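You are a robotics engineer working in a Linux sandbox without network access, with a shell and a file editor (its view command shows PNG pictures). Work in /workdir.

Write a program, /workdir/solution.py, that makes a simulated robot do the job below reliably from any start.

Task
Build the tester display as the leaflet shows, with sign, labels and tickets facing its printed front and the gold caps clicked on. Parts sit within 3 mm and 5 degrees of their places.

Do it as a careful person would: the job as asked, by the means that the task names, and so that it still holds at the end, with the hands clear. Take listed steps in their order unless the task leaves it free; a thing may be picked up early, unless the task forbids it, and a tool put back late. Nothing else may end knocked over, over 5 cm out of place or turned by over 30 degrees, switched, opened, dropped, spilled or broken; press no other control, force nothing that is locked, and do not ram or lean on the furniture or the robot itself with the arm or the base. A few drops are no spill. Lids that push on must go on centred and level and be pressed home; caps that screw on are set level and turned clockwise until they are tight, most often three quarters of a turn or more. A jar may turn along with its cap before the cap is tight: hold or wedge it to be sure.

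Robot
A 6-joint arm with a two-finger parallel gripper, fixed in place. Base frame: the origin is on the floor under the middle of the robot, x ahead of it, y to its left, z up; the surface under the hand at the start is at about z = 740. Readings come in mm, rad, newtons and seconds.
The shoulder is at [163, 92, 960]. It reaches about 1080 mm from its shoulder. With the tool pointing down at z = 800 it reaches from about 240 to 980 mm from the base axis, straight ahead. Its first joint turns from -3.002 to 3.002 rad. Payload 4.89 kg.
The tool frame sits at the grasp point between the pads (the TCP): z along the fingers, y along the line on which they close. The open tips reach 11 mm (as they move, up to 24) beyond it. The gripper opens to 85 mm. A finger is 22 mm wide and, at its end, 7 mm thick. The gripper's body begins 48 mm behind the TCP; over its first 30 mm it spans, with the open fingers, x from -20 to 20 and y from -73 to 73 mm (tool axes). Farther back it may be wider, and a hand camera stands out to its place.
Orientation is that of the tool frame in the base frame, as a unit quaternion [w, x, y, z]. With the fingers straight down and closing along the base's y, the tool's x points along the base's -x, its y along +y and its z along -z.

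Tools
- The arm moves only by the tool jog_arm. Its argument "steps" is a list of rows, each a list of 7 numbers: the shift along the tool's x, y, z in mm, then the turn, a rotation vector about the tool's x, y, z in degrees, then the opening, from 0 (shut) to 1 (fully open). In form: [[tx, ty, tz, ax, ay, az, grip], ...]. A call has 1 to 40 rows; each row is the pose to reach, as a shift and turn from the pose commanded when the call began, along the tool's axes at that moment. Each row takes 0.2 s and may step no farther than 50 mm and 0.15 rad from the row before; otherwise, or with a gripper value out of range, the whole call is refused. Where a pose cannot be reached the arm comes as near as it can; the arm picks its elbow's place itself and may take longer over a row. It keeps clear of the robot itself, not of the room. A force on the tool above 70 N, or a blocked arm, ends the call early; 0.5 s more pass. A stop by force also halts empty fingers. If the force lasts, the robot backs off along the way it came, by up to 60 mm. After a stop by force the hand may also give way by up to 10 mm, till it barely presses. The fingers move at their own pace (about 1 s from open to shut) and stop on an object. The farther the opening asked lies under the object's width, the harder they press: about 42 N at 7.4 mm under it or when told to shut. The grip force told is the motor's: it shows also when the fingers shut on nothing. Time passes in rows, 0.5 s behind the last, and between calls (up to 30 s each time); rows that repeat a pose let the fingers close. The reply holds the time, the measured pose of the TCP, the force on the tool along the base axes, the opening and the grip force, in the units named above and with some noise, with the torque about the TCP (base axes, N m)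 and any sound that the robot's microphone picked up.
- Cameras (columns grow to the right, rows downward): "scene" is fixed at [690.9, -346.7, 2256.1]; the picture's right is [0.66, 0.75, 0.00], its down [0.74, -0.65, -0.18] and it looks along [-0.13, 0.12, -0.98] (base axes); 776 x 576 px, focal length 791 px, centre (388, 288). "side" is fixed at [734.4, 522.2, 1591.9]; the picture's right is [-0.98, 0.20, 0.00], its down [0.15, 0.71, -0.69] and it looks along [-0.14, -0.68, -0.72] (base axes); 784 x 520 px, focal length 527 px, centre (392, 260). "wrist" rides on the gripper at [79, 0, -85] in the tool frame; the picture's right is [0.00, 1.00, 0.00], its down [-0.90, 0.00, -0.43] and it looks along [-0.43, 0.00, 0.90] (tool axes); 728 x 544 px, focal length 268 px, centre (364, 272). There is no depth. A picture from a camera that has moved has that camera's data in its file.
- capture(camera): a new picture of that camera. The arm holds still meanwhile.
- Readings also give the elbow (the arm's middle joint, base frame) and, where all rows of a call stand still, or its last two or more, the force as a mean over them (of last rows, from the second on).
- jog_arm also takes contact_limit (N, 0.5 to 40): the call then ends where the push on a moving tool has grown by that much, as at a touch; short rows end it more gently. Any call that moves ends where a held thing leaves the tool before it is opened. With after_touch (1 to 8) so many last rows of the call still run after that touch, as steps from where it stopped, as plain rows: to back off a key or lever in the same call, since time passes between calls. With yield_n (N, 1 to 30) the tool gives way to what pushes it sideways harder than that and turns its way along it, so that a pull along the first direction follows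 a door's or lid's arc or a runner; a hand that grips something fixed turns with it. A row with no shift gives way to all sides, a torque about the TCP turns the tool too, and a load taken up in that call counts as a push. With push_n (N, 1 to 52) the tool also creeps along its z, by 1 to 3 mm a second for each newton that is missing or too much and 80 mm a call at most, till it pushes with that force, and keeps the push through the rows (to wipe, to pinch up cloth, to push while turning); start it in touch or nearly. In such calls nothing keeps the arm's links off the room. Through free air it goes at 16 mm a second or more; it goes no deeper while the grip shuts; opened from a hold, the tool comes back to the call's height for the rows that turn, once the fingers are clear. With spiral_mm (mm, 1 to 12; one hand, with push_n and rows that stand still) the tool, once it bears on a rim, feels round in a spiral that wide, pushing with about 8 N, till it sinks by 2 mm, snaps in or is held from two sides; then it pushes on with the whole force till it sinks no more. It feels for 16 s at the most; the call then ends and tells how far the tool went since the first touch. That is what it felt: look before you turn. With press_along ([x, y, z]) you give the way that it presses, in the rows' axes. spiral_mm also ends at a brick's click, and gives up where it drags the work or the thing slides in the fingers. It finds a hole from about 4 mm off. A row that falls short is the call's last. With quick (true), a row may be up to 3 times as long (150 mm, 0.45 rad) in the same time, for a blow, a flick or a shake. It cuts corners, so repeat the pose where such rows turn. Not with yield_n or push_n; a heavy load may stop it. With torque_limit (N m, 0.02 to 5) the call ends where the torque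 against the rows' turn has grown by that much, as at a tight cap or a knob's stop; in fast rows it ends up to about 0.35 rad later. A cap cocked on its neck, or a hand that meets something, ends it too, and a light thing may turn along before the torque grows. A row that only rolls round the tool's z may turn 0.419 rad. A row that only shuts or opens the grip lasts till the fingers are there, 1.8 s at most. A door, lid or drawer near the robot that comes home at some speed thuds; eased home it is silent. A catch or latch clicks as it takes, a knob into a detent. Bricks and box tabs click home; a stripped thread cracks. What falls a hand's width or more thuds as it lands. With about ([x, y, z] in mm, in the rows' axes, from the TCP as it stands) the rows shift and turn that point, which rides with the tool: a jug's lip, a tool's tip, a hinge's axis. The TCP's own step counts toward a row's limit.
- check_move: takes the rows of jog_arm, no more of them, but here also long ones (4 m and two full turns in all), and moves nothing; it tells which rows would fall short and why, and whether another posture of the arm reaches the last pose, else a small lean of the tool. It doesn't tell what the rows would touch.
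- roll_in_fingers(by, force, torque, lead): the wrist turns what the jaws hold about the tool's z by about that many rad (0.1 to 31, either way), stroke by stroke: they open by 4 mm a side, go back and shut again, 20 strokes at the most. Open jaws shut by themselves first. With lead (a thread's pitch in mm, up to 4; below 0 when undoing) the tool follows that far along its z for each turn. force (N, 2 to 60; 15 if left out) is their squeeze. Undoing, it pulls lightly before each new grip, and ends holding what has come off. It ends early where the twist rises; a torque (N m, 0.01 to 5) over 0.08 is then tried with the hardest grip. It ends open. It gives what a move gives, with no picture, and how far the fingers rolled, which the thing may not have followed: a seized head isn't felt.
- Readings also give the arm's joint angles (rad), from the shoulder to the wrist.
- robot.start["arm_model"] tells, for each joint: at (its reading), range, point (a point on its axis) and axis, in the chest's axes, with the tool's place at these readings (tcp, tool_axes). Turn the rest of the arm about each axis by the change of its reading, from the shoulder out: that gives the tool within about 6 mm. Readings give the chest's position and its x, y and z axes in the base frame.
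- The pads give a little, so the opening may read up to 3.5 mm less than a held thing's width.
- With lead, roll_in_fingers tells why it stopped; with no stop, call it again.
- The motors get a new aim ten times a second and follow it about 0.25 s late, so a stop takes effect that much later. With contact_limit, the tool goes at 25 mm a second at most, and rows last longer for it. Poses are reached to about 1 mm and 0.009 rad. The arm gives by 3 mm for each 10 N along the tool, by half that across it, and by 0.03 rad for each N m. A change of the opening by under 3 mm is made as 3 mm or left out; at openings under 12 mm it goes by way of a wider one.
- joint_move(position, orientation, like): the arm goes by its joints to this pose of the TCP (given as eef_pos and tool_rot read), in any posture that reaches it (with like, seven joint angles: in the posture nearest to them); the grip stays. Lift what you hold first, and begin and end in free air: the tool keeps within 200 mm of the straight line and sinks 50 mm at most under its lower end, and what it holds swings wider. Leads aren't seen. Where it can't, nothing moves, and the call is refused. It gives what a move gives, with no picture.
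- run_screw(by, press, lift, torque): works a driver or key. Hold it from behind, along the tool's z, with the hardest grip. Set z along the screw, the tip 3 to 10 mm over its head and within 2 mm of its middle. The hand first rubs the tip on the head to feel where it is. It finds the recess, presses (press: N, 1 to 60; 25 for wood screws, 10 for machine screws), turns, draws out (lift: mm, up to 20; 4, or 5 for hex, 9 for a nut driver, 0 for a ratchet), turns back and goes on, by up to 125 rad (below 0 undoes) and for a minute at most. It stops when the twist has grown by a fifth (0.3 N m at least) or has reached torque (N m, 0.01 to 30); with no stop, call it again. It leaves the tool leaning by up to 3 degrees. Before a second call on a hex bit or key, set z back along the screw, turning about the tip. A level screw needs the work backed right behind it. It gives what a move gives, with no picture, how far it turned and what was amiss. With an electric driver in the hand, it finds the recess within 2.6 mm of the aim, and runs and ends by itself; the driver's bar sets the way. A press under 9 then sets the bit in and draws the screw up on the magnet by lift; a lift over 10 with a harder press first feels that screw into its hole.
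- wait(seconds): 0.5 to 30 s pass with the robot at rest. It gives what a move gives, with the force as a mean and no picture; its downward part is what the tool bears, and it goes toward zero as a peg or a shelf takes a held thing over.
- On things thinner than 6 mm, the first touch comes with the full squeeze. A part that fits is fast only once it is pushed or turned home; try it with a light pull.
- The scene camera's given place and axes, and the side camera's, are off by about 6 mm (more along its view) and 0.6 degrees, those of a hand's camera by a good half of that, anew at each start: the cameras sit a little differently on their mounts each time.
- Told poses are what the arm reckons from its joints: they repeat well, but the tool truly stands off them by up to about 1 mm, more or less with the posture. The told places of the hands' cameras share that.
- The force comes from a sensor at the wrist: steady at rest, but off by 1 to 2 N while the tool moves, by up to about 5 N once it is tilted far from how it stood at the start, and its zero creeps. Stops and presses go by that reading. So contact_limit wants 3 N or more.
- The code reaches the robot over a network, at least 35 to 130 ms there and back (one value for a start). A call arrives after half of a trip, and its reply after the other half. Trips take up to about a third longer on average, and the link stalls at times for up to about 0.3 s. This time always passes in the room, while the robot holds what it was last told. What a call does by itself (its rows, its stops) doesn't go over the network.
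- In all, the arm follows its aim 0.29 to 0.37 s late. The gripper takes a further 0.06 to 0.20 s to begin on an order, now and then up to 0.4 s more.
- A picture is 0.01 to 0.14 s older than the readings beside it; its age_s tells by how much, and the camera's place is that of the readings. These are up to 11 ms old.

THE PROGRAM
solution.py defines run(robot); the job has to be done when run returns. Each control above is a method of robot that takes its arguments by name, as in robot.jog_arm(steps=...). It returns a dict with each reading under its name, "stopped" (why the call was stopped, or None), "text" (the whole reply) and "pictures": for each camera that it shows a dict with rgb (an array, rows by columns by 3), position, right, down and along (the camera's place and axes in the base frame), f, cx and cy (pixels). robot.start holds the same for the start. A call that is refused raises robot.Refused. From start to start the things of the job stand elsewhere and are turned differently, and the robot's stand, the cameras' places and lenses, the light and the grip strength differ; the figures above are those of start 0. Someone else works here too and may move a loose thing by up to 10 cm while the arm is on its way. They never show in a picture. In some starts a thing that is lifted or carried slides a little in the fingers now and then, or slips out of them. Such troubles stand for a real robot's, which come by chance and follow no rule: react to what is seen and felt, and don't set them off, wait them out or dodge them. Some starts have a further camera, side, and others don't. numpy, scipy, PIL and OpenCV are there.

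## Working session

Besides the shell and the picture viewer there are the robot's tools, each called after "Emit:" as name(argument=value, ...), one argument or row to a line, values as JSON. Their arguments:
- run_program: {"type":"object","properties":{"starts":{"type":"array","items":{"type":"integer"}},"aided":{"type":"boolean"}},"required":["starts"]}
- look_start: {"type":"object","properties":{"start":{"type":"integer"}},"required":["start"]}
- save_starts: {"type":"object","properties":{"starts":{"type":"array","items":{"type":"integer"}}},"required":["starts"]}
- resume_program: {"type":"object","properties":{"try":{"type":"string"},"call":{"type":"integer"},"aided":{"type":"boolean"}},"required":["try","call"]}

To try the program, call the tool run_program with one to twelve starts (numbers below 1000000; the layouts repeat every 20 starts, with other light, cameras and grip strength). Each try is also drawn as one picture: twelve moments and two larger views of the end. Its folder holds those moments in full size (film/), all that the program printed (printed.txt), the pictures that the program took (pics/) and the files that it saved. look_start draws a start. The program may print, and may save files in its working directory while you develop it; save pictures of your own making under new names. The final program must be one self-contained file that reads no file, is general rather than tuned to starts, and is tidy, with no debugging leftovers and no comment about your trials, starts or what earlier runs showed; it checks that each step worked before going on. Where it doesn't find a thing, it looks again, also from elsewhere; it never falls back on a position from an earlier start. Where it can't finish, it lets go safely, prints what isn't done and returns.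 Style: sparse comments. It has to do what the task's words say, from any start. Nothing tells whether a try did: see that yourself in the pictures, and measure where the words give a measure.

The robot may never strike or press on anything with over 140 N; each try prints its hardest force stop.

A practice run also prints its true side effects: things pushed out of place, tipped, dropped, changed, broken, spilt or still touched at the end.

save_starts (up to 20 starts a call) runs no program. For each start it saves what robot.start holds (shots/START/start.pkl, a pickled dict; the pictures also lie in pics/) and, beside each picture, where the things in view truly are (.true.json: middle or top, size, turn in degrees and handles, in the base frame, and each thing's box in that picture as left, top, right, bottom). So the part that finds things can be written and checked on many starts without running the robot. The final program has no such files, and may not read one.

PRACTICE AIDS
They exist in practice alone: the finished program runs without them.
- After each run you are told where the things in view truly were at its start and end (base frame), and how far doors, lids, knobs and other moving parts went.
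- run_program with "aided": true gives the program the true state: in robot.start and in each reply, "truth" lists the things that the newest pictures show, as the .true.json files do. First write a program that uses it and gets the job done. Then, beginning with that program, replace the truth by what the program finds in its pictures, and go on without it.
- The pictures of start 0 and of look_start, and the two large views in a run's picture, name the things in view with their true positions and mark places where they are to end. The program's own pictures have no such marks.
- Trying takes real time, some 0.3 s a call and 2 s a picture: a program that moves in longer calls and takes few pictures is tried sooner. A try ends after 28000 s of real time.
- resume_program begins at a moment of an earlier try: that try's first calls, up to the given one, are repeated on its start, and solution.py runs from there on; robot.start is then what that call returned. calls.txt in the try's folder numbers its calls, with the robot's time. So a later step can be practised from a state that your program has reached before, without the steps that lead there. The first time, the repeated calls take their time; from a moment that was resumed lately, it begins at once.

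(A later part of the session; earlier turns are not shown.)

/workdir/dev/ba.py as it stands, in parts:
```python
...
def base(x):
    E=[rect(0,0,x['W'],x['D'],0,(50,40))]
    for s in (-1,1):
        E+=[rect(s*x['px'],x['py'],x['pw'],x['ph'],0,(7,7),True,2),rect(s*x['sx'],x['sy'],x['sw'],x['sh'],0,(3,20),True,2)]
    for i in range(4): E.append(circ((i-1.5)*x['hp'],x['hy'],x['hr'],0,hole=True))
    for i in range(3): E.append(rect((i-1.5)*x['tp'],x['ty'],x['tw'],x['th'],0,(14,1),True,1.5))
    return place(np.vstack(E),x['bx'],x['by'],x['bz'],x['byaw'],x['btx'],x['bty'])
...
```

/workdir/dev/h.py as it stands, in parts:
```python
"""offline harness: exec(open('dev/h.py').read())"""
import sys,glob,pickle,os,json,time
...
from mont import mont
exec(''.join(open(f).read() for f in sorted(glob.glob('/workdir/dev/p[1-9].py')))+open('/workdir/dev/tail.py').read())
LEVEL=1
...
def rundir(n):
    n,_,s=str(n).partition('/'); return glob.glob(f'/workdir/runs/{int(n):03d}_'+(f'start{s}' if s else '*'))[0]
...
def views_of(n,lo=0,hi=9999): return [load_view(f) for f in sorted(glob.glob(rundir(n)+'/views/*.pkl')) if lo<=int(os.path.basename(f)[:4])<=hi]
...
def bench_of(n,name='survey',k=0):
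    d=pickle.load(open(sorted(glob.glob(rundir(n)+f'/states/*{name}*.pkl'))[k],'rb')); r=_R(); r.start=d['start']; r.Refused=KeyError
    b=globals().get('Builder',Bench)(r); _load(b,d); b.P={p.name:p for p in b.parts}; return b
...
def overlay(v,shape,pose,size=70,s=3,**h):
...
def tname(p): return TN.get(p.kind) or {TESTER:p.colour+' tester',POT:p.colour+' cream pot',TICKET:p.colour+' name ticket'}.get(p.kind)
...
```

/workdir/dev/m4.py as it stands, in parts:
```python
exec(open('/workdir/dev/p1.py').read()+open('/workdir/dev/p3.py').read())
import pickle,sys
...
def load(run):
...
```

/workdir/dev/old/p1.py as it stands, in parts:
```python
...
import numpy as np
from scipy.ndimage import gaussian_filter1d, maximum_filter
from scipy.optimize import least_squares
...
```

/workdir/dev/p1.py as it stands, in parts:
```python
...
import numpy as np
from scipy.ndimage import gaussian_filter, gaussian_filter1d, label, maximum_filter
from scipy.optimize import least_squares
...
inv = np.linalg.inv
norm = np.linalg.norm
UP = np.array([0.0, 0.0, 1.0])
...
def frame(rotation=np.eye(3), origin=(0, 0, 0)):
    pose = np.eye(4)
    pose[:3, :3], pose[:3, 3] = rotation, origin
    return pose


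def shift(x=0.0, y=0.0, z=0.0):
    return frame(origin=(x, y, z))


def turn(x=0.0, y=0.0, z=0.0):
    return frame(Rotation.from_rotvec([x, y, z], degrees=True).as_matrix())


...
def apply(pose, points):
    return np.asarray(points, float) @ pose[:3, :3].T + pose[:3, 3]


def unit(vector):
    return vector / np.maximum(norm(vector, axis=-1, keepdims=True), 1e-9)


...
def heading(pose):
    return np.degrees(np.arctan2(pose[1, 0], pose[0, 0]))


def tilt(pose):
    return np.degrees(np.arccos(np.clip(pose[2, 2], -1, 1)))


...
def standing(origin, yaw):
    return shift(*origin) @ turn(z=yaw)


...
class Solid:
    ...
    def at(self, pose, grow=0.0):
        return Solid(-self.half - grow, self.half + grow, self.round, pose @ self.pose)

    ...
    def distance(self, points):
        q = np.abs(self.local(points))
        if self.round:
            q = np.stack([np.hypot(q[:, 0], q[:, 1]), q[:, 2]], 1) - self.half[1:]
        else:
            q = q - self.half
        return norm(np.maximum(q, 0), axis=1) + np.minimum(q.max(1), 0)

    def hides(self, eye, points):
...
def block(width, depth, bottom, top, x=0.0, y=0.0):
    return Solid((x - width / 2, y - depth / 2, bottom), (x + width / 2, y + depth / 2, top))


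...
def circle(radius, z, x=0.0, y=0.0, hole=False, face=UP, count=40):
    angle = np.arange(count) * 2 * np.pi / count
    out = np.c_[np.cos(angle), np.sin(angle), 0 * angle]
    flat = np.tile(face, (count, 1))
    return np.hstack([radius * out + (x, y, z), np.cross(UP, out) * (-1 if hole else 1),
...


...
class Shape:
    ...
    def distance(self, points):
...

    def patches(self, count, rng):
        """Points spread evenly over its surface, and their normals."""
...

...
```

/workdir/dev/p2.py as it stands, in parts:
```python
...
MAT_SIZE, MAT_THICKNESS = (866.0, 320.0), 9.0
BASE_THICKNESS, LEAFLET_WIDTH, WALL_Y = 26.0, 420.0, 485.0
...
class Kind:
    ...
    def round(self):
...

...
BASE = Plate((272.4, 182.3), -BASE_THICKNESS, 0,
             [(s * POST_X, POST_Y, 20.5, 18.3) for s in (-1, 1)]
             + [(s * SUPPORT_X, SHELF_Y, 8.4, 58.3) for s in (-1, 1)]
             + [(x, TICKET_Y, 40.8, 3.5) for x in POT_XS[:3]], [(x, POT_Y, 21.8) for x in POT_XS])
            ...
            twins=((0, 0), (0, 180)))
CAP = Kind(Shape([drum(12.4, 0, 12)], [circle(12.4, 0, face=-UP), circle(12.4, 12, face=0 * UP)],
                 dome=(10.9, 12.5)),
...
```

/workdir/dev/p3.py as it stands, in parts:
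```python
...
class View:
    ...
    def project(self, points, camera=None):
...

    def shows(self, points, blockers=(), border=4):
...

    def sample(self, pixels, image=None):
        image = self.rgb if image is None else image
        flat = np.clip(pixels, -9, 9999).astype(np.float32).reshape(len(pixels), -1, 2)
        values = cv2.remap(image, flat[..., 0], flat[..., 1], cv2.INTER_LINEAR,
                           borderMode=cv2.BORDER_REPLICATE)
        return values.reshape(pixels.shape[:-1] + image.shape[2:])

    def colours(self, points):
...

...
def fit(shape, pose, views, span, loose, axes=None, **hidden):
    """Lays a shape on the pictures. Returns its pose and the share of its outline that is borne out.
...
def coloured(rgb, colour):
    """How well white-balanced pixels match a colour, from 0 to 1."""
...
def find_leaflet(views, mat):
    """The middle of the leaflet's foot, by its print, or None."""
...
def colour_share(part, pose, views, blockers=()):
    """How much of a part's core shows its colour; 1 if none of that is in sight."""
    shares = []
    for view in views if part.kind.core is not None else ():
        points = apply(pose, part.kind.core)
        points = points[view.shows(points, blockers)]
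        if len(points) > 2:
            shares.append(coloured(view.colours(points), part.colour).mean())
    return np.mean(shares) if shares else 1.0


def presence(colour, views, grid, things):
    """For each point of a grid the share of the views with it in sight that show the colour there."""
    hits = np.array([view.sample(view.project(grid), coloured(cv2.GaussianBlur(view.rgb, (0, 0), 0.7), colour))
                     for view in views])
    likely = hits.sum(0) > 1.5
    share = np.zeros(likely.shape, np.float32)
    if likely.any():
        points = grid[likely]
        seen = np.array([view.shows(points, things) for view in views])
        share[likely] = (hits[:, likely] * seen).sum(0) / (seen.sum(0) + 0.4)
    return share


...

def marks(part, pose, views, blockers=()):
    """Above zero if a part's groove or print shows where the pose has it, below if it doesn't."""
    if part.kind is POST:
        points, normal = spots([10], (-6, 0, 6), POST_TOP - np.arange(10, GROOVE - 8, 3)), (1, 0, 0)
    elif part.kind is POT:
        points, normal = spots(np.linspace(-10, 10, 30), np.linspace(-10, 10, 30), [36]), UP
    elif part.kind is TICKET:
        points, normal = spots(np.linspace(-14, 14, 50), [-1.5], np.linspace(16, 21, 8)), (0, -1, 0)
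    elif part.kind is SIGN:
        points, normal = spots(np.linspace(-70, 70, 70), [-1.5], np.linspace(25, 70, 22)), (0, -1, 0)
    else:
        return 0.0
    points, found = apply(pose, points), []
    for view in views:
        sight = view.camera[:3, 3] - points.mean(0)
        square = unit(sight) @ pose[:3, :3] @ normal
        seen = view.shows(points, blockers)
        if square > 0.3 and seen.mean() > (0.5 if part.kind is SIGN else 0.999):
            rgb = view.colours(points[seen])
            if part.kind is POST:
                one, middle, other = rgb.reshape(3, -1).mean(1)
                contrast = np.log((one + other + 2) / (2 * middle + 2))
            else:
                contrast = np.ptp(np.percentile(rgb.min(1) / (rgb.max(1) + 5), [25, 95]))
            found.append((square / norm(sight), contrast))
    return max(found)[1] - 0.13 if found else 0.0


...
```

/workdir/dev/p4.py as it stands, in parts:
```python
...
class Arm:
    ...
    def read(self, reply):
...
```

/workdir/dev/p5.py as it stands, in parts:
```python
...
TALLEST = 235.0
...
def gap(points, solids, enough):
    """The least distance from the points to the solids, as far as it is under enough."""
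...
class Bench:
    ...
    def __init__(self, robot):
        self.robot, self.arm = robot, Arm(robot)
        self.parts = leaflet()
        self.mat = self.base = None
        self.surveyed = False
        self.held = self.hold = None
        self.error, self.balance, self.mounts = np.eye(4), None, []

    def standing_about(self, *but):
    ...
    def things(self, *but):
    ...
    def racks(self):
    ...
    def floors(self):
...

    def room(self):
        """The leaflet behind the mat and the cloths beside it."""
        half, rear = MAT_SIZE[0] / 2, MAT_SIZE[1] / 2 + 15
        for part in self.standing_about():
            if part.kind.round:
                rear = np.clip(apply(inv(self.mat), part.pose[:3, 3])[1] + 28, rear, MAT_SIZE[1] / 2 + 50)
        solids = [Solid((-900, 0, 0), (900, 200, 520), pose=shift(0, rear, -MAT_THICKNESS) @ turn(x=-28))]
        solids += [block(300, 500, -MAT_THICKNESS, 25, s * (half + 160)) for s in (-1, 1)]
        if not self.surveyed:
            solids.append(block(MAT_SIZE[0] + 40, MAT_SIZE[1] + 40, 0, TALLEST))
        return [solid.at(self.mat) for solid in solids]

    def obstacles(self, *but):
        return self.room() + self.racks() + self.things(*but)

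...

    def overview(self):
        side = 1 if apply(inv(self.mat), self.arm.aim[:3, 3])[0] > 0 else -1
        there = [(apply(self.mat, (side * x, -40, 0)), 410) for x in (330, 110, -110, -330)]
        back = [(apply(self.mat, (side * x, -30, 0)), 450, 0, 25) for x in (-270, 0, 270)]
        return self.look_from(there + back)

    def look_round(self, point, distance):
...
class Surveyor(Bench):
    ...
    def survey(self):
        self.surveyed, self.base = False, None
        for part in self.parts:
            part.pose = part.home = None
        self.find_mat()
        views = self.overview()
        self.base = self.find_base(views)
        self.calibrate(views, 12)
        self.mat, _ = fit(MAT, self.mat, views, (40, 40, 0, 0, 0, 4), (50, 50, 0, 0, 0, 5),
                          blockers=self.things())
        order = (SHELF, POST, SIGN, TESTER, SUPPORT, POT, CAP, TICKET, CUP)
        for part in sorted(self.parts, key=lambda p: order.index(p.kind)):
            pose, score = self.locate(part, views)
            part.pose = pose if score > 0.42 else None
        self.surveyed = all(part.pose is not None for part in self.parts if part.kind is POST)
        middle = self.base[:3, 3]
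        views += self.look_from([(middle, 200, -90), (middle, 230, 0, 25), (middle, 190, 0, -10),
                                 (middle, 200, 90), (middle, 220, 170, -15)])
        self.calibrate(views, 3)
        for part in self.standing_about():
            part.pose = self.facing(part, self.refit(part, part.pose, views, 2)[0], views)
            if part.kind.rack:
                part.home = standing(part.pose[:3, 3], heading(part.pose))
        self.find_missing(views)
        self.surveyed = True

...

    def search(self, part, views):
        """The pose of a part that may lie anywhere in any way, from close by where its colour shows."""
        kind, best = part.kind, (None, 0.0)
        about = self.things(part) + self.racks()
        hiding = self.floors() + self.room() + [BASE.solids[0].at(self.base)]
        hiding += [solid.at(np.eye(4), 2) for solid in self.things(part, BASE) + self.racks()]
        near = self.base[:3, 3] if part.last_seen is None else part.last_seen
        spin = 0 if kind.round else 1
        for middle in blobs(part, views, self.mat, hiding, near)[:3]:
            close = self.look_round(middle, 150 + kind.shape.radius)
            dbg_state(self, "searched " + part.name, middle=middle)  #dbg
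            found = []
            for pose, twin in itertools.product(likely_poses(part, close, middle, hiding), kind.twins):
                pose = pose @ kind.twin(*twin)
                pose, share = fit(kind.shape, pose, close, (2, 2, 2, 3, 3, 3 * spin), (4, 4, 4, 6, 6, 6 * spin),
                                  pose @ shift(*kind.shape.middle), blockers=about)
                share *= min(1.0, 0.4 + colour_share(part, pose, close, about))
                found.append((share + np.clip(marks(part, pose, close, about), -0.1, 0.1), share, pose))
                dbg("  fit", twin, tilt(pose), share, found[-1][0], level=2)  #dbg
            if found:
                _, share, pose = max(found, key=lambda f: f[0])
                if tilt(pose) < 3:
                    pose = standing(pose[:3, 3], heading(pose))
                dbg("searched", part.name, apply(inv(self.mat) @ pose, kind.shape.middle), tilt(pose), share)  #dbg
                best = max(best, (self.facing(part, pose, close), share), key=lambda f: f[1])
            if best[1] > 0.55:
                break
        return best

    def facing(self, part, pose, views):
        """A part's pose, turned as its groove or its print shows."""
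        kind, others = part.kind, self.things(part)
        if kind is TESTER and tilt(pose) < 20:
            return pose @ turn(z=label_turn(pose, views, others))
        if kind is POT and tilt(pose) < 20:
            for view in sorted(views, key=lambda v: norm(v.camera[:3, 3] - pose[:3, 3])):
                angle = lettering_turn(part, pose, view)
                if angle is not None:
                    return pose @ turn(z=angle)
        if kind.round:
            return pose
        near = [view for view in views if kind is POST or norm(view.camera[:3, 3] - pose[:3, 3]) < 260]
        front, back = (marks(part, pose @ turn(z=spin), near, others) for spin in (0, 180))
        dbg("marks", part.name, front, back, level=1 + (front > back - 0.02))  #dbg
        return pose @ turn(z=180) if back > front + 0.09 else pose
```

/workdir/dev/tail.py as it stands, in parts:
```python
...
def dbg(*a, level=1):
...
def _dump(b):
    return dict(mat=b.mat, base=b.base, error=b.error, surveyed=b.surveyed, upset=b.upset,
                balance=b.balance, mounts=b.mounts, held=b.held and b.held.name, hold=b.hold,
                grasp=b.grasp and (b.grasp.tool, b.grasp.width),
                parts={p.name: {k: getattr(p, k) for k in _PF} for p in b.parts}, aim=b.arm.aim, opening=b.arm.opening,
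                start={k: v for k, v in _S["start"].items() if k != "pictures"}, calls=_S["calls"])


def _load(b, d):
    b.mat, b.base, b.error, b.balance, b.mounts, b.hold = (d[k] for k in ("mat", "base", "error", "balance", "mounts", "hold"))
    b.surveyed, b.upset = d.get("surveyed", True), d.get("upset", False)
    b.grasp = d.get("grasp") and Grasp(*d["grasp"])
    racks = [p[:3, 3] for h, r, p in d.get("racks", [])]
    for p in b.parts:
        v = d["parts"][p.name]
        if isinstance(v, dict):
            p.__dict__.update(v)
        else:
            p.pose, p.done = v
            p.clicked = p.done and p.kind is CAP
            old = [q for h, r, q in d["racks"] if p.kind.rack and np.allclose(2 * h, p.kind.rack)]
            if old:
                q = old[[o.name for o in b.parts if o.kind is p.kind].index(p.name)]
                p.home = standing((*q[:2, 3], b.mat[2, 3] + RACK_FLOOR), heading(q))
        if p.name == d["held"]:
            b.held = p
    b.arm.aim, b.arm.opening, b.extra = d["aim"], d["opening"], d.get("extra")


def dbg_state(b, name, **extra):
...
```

View /tmp/a.png

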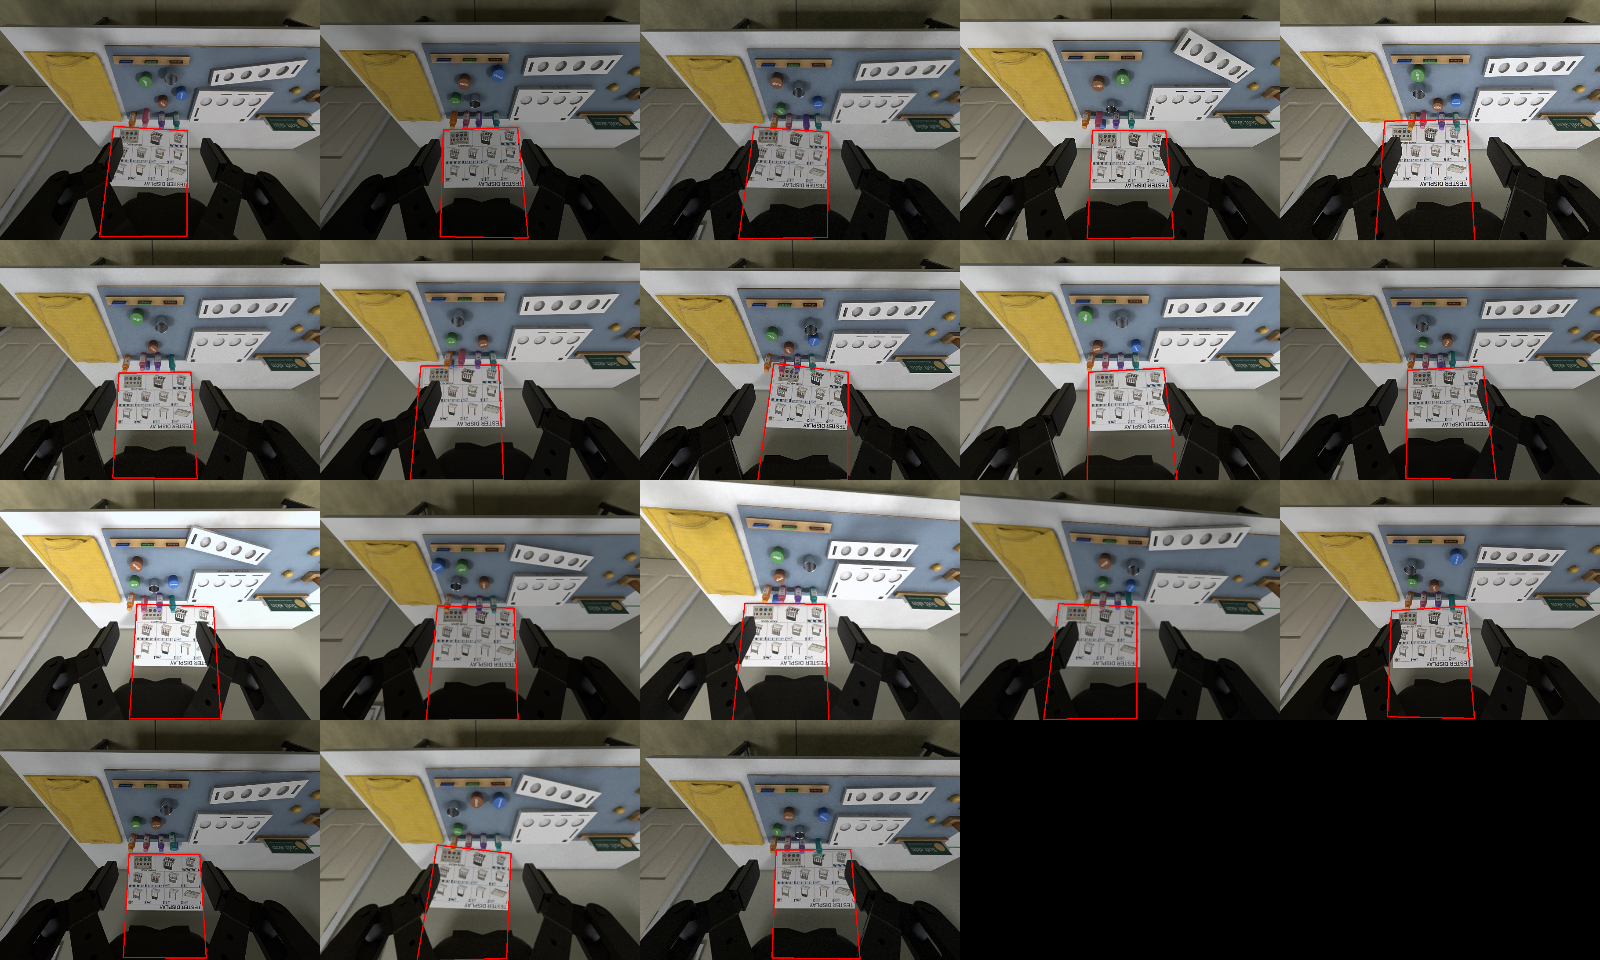

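```bash
cd /workdir && python3 - <<'E'
s=open('dev/p3.py').read()
s=s.replace('''    def sample(self, pixels, image=None):''','''    def covered(self, pixels, solids, distance=1500.0):
        """Which pixels look at one of the solids, within a distance."""
        rays = unit(np.c_[(pixels - self.centre) / self.focal, np.ones(len(pixels))])
        ends, hit = apply(self.camera, distance * rays), np.zeros(len(pixels), bool)
        for solid in solids:
            hit |= solid.hides(self.camera[:3, 3], ends)
        return hit

    def sample(self, pixels, image=None):''')
s=s.replace("""            shares.append(coloured(view.colours(points), part.colour).mean())
""","""            shares.append(sum(coloured(view.colours(points), colour) for colour in part.colours).mean())
""")
a=s.index("def presence("); b=s.index("def marks(")
s=s[:a]+'''def evidence(view, alike):
    """1 where a picture shows one of some colours, 0 where that may be a known thing, else -1.

    alike holds for each of the colours the known things that have it.
    """
    rgb = cv2.GaussianBlur(view.rgb, (0, 0), 0.7)
    image = np.full(rgb.shape[:2], -1, np.float32)
    for colour, solids in alike.items():
        rows, columns = np.nonzero(coloured(rgb, colour) > 0.5)
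        image[rows, columns] = ~view.covered(np.c_[columns, rows], solids)
    return cv2.morphologyEx(image, cv2.MORPH_CLOSE, np.ones((5, 5)))


def blobs(shape, views, alike, mat, things, near):
    """The places on the mat and around it where the colours show from all sides, the likeliest first."""
    steps = np.arange(-520.0, 520, 5), np.arange(-220.0, 380, 5), np.arange(-7.0, 130, 5)
    grid = apply(mat, np.stack(np.meshgrid(*steps, indexing="ij"), -1))
    shown = np.array([view.sample(view.project(grid), evidence(view, alike)) for view in views])
    likely = (shown > 0.5).sum(0) > 1
    share, shown = np.zeros(likely.shape, np.float32), shown[:, likely]
    if likely.any():
        seen = np.array([view.shows(grid[likely], things) for view in views]) * np.abs(shown)
        share[likely] = (seen * (shown > 0)).sum(0) / (seen.sum(0) + 0.4)
    labels, _ = label(maximum_filter(share, 3) > 0.68)
    labels, weights, points = labels[share > 0.68], share[share > 0.68] ** 3, grid[share > 0.68]
    found = []
    for number in np.unique(labels):
        inside = labels == number
        middle = np.average(points[inside], axis=0, weights=weights[inside])
        size = min(weights[inside].sum() / shape.radius, 1.5)
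        found.append((size / (1 + norm((middle - near)[:2]) / 150), middle))
    dbg("blobs", [(worth, apply(inv(mat), middle).round()) for worth, middle in sorted(found, key=lambda blob: -blob[0])[:4]])  #dbg
    return [middle for _, middle in sorted(found, key=lambda blob: -blob[0])]


def likely_poses(shape, views, alike, things, around):
    """Unlike poses in which a shape's silhouette covers most of the colour and little else, the best first."""
    rng, chains, tries = np.random.default_rng(0), 240, 10
    points, normals = shape.patches(140, rng)
    images = []
    for view in views:
        image = evidence(view, alike)
        pixels = np.indices(image.shape)[::-1, 2::4, 2::4]
        hidden = view.covered(pixels.reshape(2, -1).T, things + view.blockers,
                              norm(view.camera[:3, 3] - around) - 0.3 * shape.radius)
        hidden = cv2.resize(np.float32(hidden).reshape(pixels.shape[1:]), image.shape[::-1])
        images.append(cv2.GaussianBlur(np.where(image < 0, hidden - 1, image), (0, 0), 1.2))
        images[-1][[0, -1]] = images[-1][:, [0, -1]] = 0
    turns = Rotation.random(chains, random_state=rng).as_matrix()
    places = around + rng.normal(0, 0.25 * shape.radius, (chains, 3))
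    for size in np.geomspace(1, 0.02, 24):
        change = rng.normal(0, size, (chains, tries, 6)) * (np.arange(tries) > 0)[:, None]
        turned = Rotation.from_rotvec(0.45 * change[..., :3].reshape(-1, 3)).as_matrix()
        turned = turns[:, None] @ turned.reshape(chains, tries, 3, 3)
        placed = places[:, None] + (3 + 0.2 * shape.radius) * change[..., 3:]
        world = (points - shape.middle) @ turned.swapaxes(2, 3) + placed[:, :, None]
        scores = sum((np.maximum(unit(view.camera[:3, 3] - around) @ turned @ normals.T, 0)
                      * view.sample(view.project(world), image)).mean(2) for view, image in zip(views, images))
        best = np.arange(chains), scores.argmax(1)
        turns, places, scores = turned[best], placed[best], scores[best]
    poses = []
    for i in np.argsort(-scores):
        pose = frame(turns[i], places[i]) @ shift(*-shape.middle)
        if scores[i] > 0.75 * scores.max() > 0 and len(poses) < 4 and all(
                shape.distance(apply(inv(other) @ pose, points)).max() > 2 + shape.radius / 20 for other in poses):
            poses.append(pose)
            dbg("  likely", 4 * scores[i] / len(views), tilt(pose), places[i], level=2)  #dbg
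    return poses


'''+s[b:]
open('dev/p3.py','w').write(s)

s=open('dev/p1.py').read()
s=s.replace("from scipy.ndimage import gaussian_filter, gaussian_filter1d,","from scipy.ndimage import gaussian_filter1d,")
open('dev/p1.py','w').write(s)
s=open('dev/p2.py').read()
s=s.replace("circle(12.4, 12, face=0 * UP)]","circle(12.4, 12, face=-UP)]")
open('dev/p2.py','w').write(s)

s=open('dev/p5.py').read()
s=s.replace("self.mat = self.base = None","self.mat = self.base = self.leaflet = None")
a=s.index("    def room(self):"); b=s.index("    def obstacles(")
s=s[:a]+'''    def room(self):
        """The wall and the leaning leaflet behind the mat, and the cloths beside it."""
        half = MAT_SIZE[0] / 2
        foot, width = shift(0, MAT_SIZE[1] / 2 + 30, -MAT_THICKNESS), 1800
        if self.leaflet is not None:
            foot, width = inv(self.mat) @ self.leaflet @ shift(y=-12), LEAFLET_WIDTH + 100
        solids = [block(width, 200, 0, 380, 0, 100).at(foot @ turn(x=-27)),
                  block(3000, 200, -99, 1500, 0, WALL_Y + 100)]
        solids += [block(300, 500, -MAT_THICKNESS, 25, s * (half + 160)) for s in (-1, 1)]
        if not self.surveyed:
            solids.append(block(MAT_SIZE[0] + 40, MAT_SIZE[1] + 40, 0, TALLEST))
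        return [solid.at(self.mat) for solid in solids]

'''+s[b:]
s=s.replace("""                          blockers=self.things())
        order =""","""                          blockers=self.things())
        self.leaflet = find_leaflet(views, self.mat)
        order =""")
s=s.replace("""        there = [(apply(self.mat, (side * x, -40, 0)), 410) for x in (330, 110, -110, -330)]
        back = [(apply(self.mat, (side * x, -30, 0)), 450, 0, 25) for x in (-270, 0, 270)]
""","""        there = [(apply(self.mat, (side * x, aside - 40, 0)), 410) for x in (330, 110, -110, -330)]
        back = [(apply(self.mat, (side * x, aside - 30, 0)), 450, 0, 25) for x in (-270, 0, 270)]
""").replace("    def overview(self):","    def overview(self, aside=0):")
a=s.index("    def search(self"); b=s.index("    def facing(")
s=s[:a]+'''    def alike(self, part):
        """For each of a part's colours the other things that have it."""
        margins = [(3000, 1000, -10, -9, 0, s * (MAT_SIZE[1] / 2 + 498)) for s in (-1, 1)]
        margins += [(1000, 3000, -10, -9, s * (MAT_SIZE[0] / 2 + 498)) for s in (-1, 1)]
        fixed = {"white": [block(*margin).at(self.mat) for margin in margins] + [BASE.solids[0].at(self.base)],
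                 "wood": self.racks()}
        return {colour: [solid.at(np.eye(4), 1) for solid in fixed.get(colour, []) + [
            solid for other in self.standing_about(part) if colour in other.colours for solid in other.solids()]]
            for colour in part.colours}

    def search(self, part, views):
        """The pose of a part that may lie anywhere in any way, from close by where its colour shows."""
        kind, alike, best = part.kind, self.alike(part), (None, 0.0)
        about = self.things(part) + self.racks()
        hiding = self.floors() + self.room() + [BASE.solids[0].at(self.base)]
        hiding += [solid.at(np.eye(4), 2) for solid in self.things(part, BASE) + self.racks()]
        near = self.base[:3, 3] if part.last_seen is None else part.last_seen
        span = np.array([2, 2, 2 + kind.shape.height / 40, 3, 3, 0 if kind.round else 3])
        for middle in blobs(kind.shape, views, alike, self.mat, hiding, near)[:3]:
            close = self.look_round(middle, 150 + kind.shape.radius)
            dbg_state(self, "searched " + part.name, middle=middle, close=len(close))  #dbg
            found = []
            for pose, twin in itertools.product(likely_poses(kind.shape, close, alike, about, middle), kind.twins):
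                pose = pose @ kind.twin(*twin)
                pose, share = fit(kind.shape, pose, close, span, 2 * span, pose @ shift(*kind.shape.middle),
                                  blockers=about)
                share *= min(1.0, 0.4 + colour_share(part, pose, close, about))
                if gap(apply(pose, kind.shape.skin), about + self.floors(), 9) < 4:
                    found.append((share + np.clip(marks(part, pose, close, about), -0.1, 0.1), share, pose))
                    dbg("  fit", twin, tilt(pose), share, found[-1][0], level=2)  #dbg
            if found:
                _, share, pose = max(found, key=lambda f: f[0])
                if tilt(pose) < 3:
                    pose = standing(pose[:3, 3], heading(pose))
                dbg("searched", part.name, apply(inv(self.mat) @ pose, kind.shape.middle), tilt(pose), share)  #dbg
                best = max(best, (self.facing(part, pose, close), share), key=lambda f: f[1])
            if best[1] > 0.6:
                break
        return best

'''+s[b:]
open('dev/p5.py','w').write(s)
s=open('dev/tail.py').read()
s=s.replace("return dict(mat=b.mat,","return dict(leaflet=b.leaflet, mat=b.mat,").replace('    b.grasp = d.get("grasp")','    b.leaflet = d.get("leaflet")\n    b.grasp = d.get("grasp")')
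open('dev/tail.py','w').write(s)
E
grep -n "circle" dev/p1.py | head; cat > dev/search_t.py <<'E'
"""search_t.py run/start name [k] : replay a saved search"""
exec(open('dev/h.py').read())
LEVEL=int(os.environ.get('L',1)); rows=[]
for arg in sys.argv[1:]:
    r,name,k=(arg+':0').split(':')[:3]; k=int(k)
    st=sorted(glob.glob(rundir(r)+f'/states/*searched_{name}*')); n=int(os.path.basename(st[k])[:4])
    b=bench_of(r,'searched_'+name,k); p=b.P[name.replace('_',' ')]; p.pose=None
    V=views_of(r,n-90,n); m=b.extra.get('close',5); close=V[-m:]
    far=[v for v in V if v.camera[2,3]-b.mat[2,3]>385 and v not in close][-7:]
    seen=[]
    def lr(mid,d): seen.append(mid); return close if norm(mid-b.extra['middle'])<90 else []
    b.look_round=lr
    t=time.time(); pose,sh=b.search(p,far); print('==',arg,f'{time.time()-t:.0f}s share {sh:.2f}')
    if pose is None: continue
    tf=rundir(r)+f'/truth/{n:04d}.pkl'
    if os.path.exists(tf) and tname(p):
        T=[t for t in pickle.load(open(tf,'rb')) if t['name']==tname(p)]
        if T:
            mid=apply(pose,(0,0,p.kind.shape.height/2)); t=min(T,key=lambda t:norm(mid-t['centre'])); print('   err',mid-t['centre'],'tilt',round(tilt(pose)),t['tilt'])
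    S=int(p.kind.shape.radius*1.6+12)
    rows.append(np.hstack([cv2.resize(overlay(v,p.kind.shape,pose,S,max(2,150//S)),(300,300)) for v in (close*2)[:5]]))
if rows: cv2.imwrite('/tmp/a.png',np.vstack(rows)[...,::-1])
E
python3 dev/search_t.py 18/7:green_ticket 18/7:right_support 18/21:right_cap 18/0:left_post
```

```text
164:def circle(radius, z, x=0.0, y=0.0, hole=False, face=UP, count=40):
225:            rim = circle(radius * np.sqrt(1 - sine ** 2), radius * sine)[:, :6].reshape(-1, 2, 3)
blobs [[1.42 [-102.  -25.   33.]] [0.46 [-400.  153.   61.]] [0.41 [-473. -142.   74.]]]
searched green ticket [-102.6   -18.63   26.87] 89.67 0.89
== 18/7:green_ticket 6s share 0.89
   err [0.51 0.12 0.14] tilt 90 90
blobs [[0.84 [-151.  -43.   31.]] [0.36 [384.  97.  77.]] [0.00 [290. -65.  18.]]]
searched right support [-147.27  -42.83   19.35] 89.65 0.84
== 18/7:right_support 4s share 0.84
   err [ 1.27  0.03 -0.37] tilt 90 90
blobs [[1.44 [-214.  -99.   15.]] [0.64 [-264.   95.   50.]] [0.26 [475.  -3.  78.]] [0.08 [-265.   65.  102.]]]
searched right cap [-214.4  -100.84   12.13] 90.19 0.71
== 18/21:right_cap 4s share 0.71
blobs [[0.32 [374. 102.  73.]] [0.05 [315.  31.  50.]] [0.03 [-185.  113.   14.]]]Traceback (most recent call last):
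  File "/workdir/dev/search_t.py", line 13, in <module>
    t=time.time(); pose,sh=b.search(p,far); print('==',arg,f'{time.time()-t:.0f}s share {sh:.2f}')
                           ~~~~~~~~^^^^^^^
  File "<string>", line 1371, in search
  File "<string>", line 750, in likely_poses
AttributeError: 'int' object has no attribute 'argmax'
```

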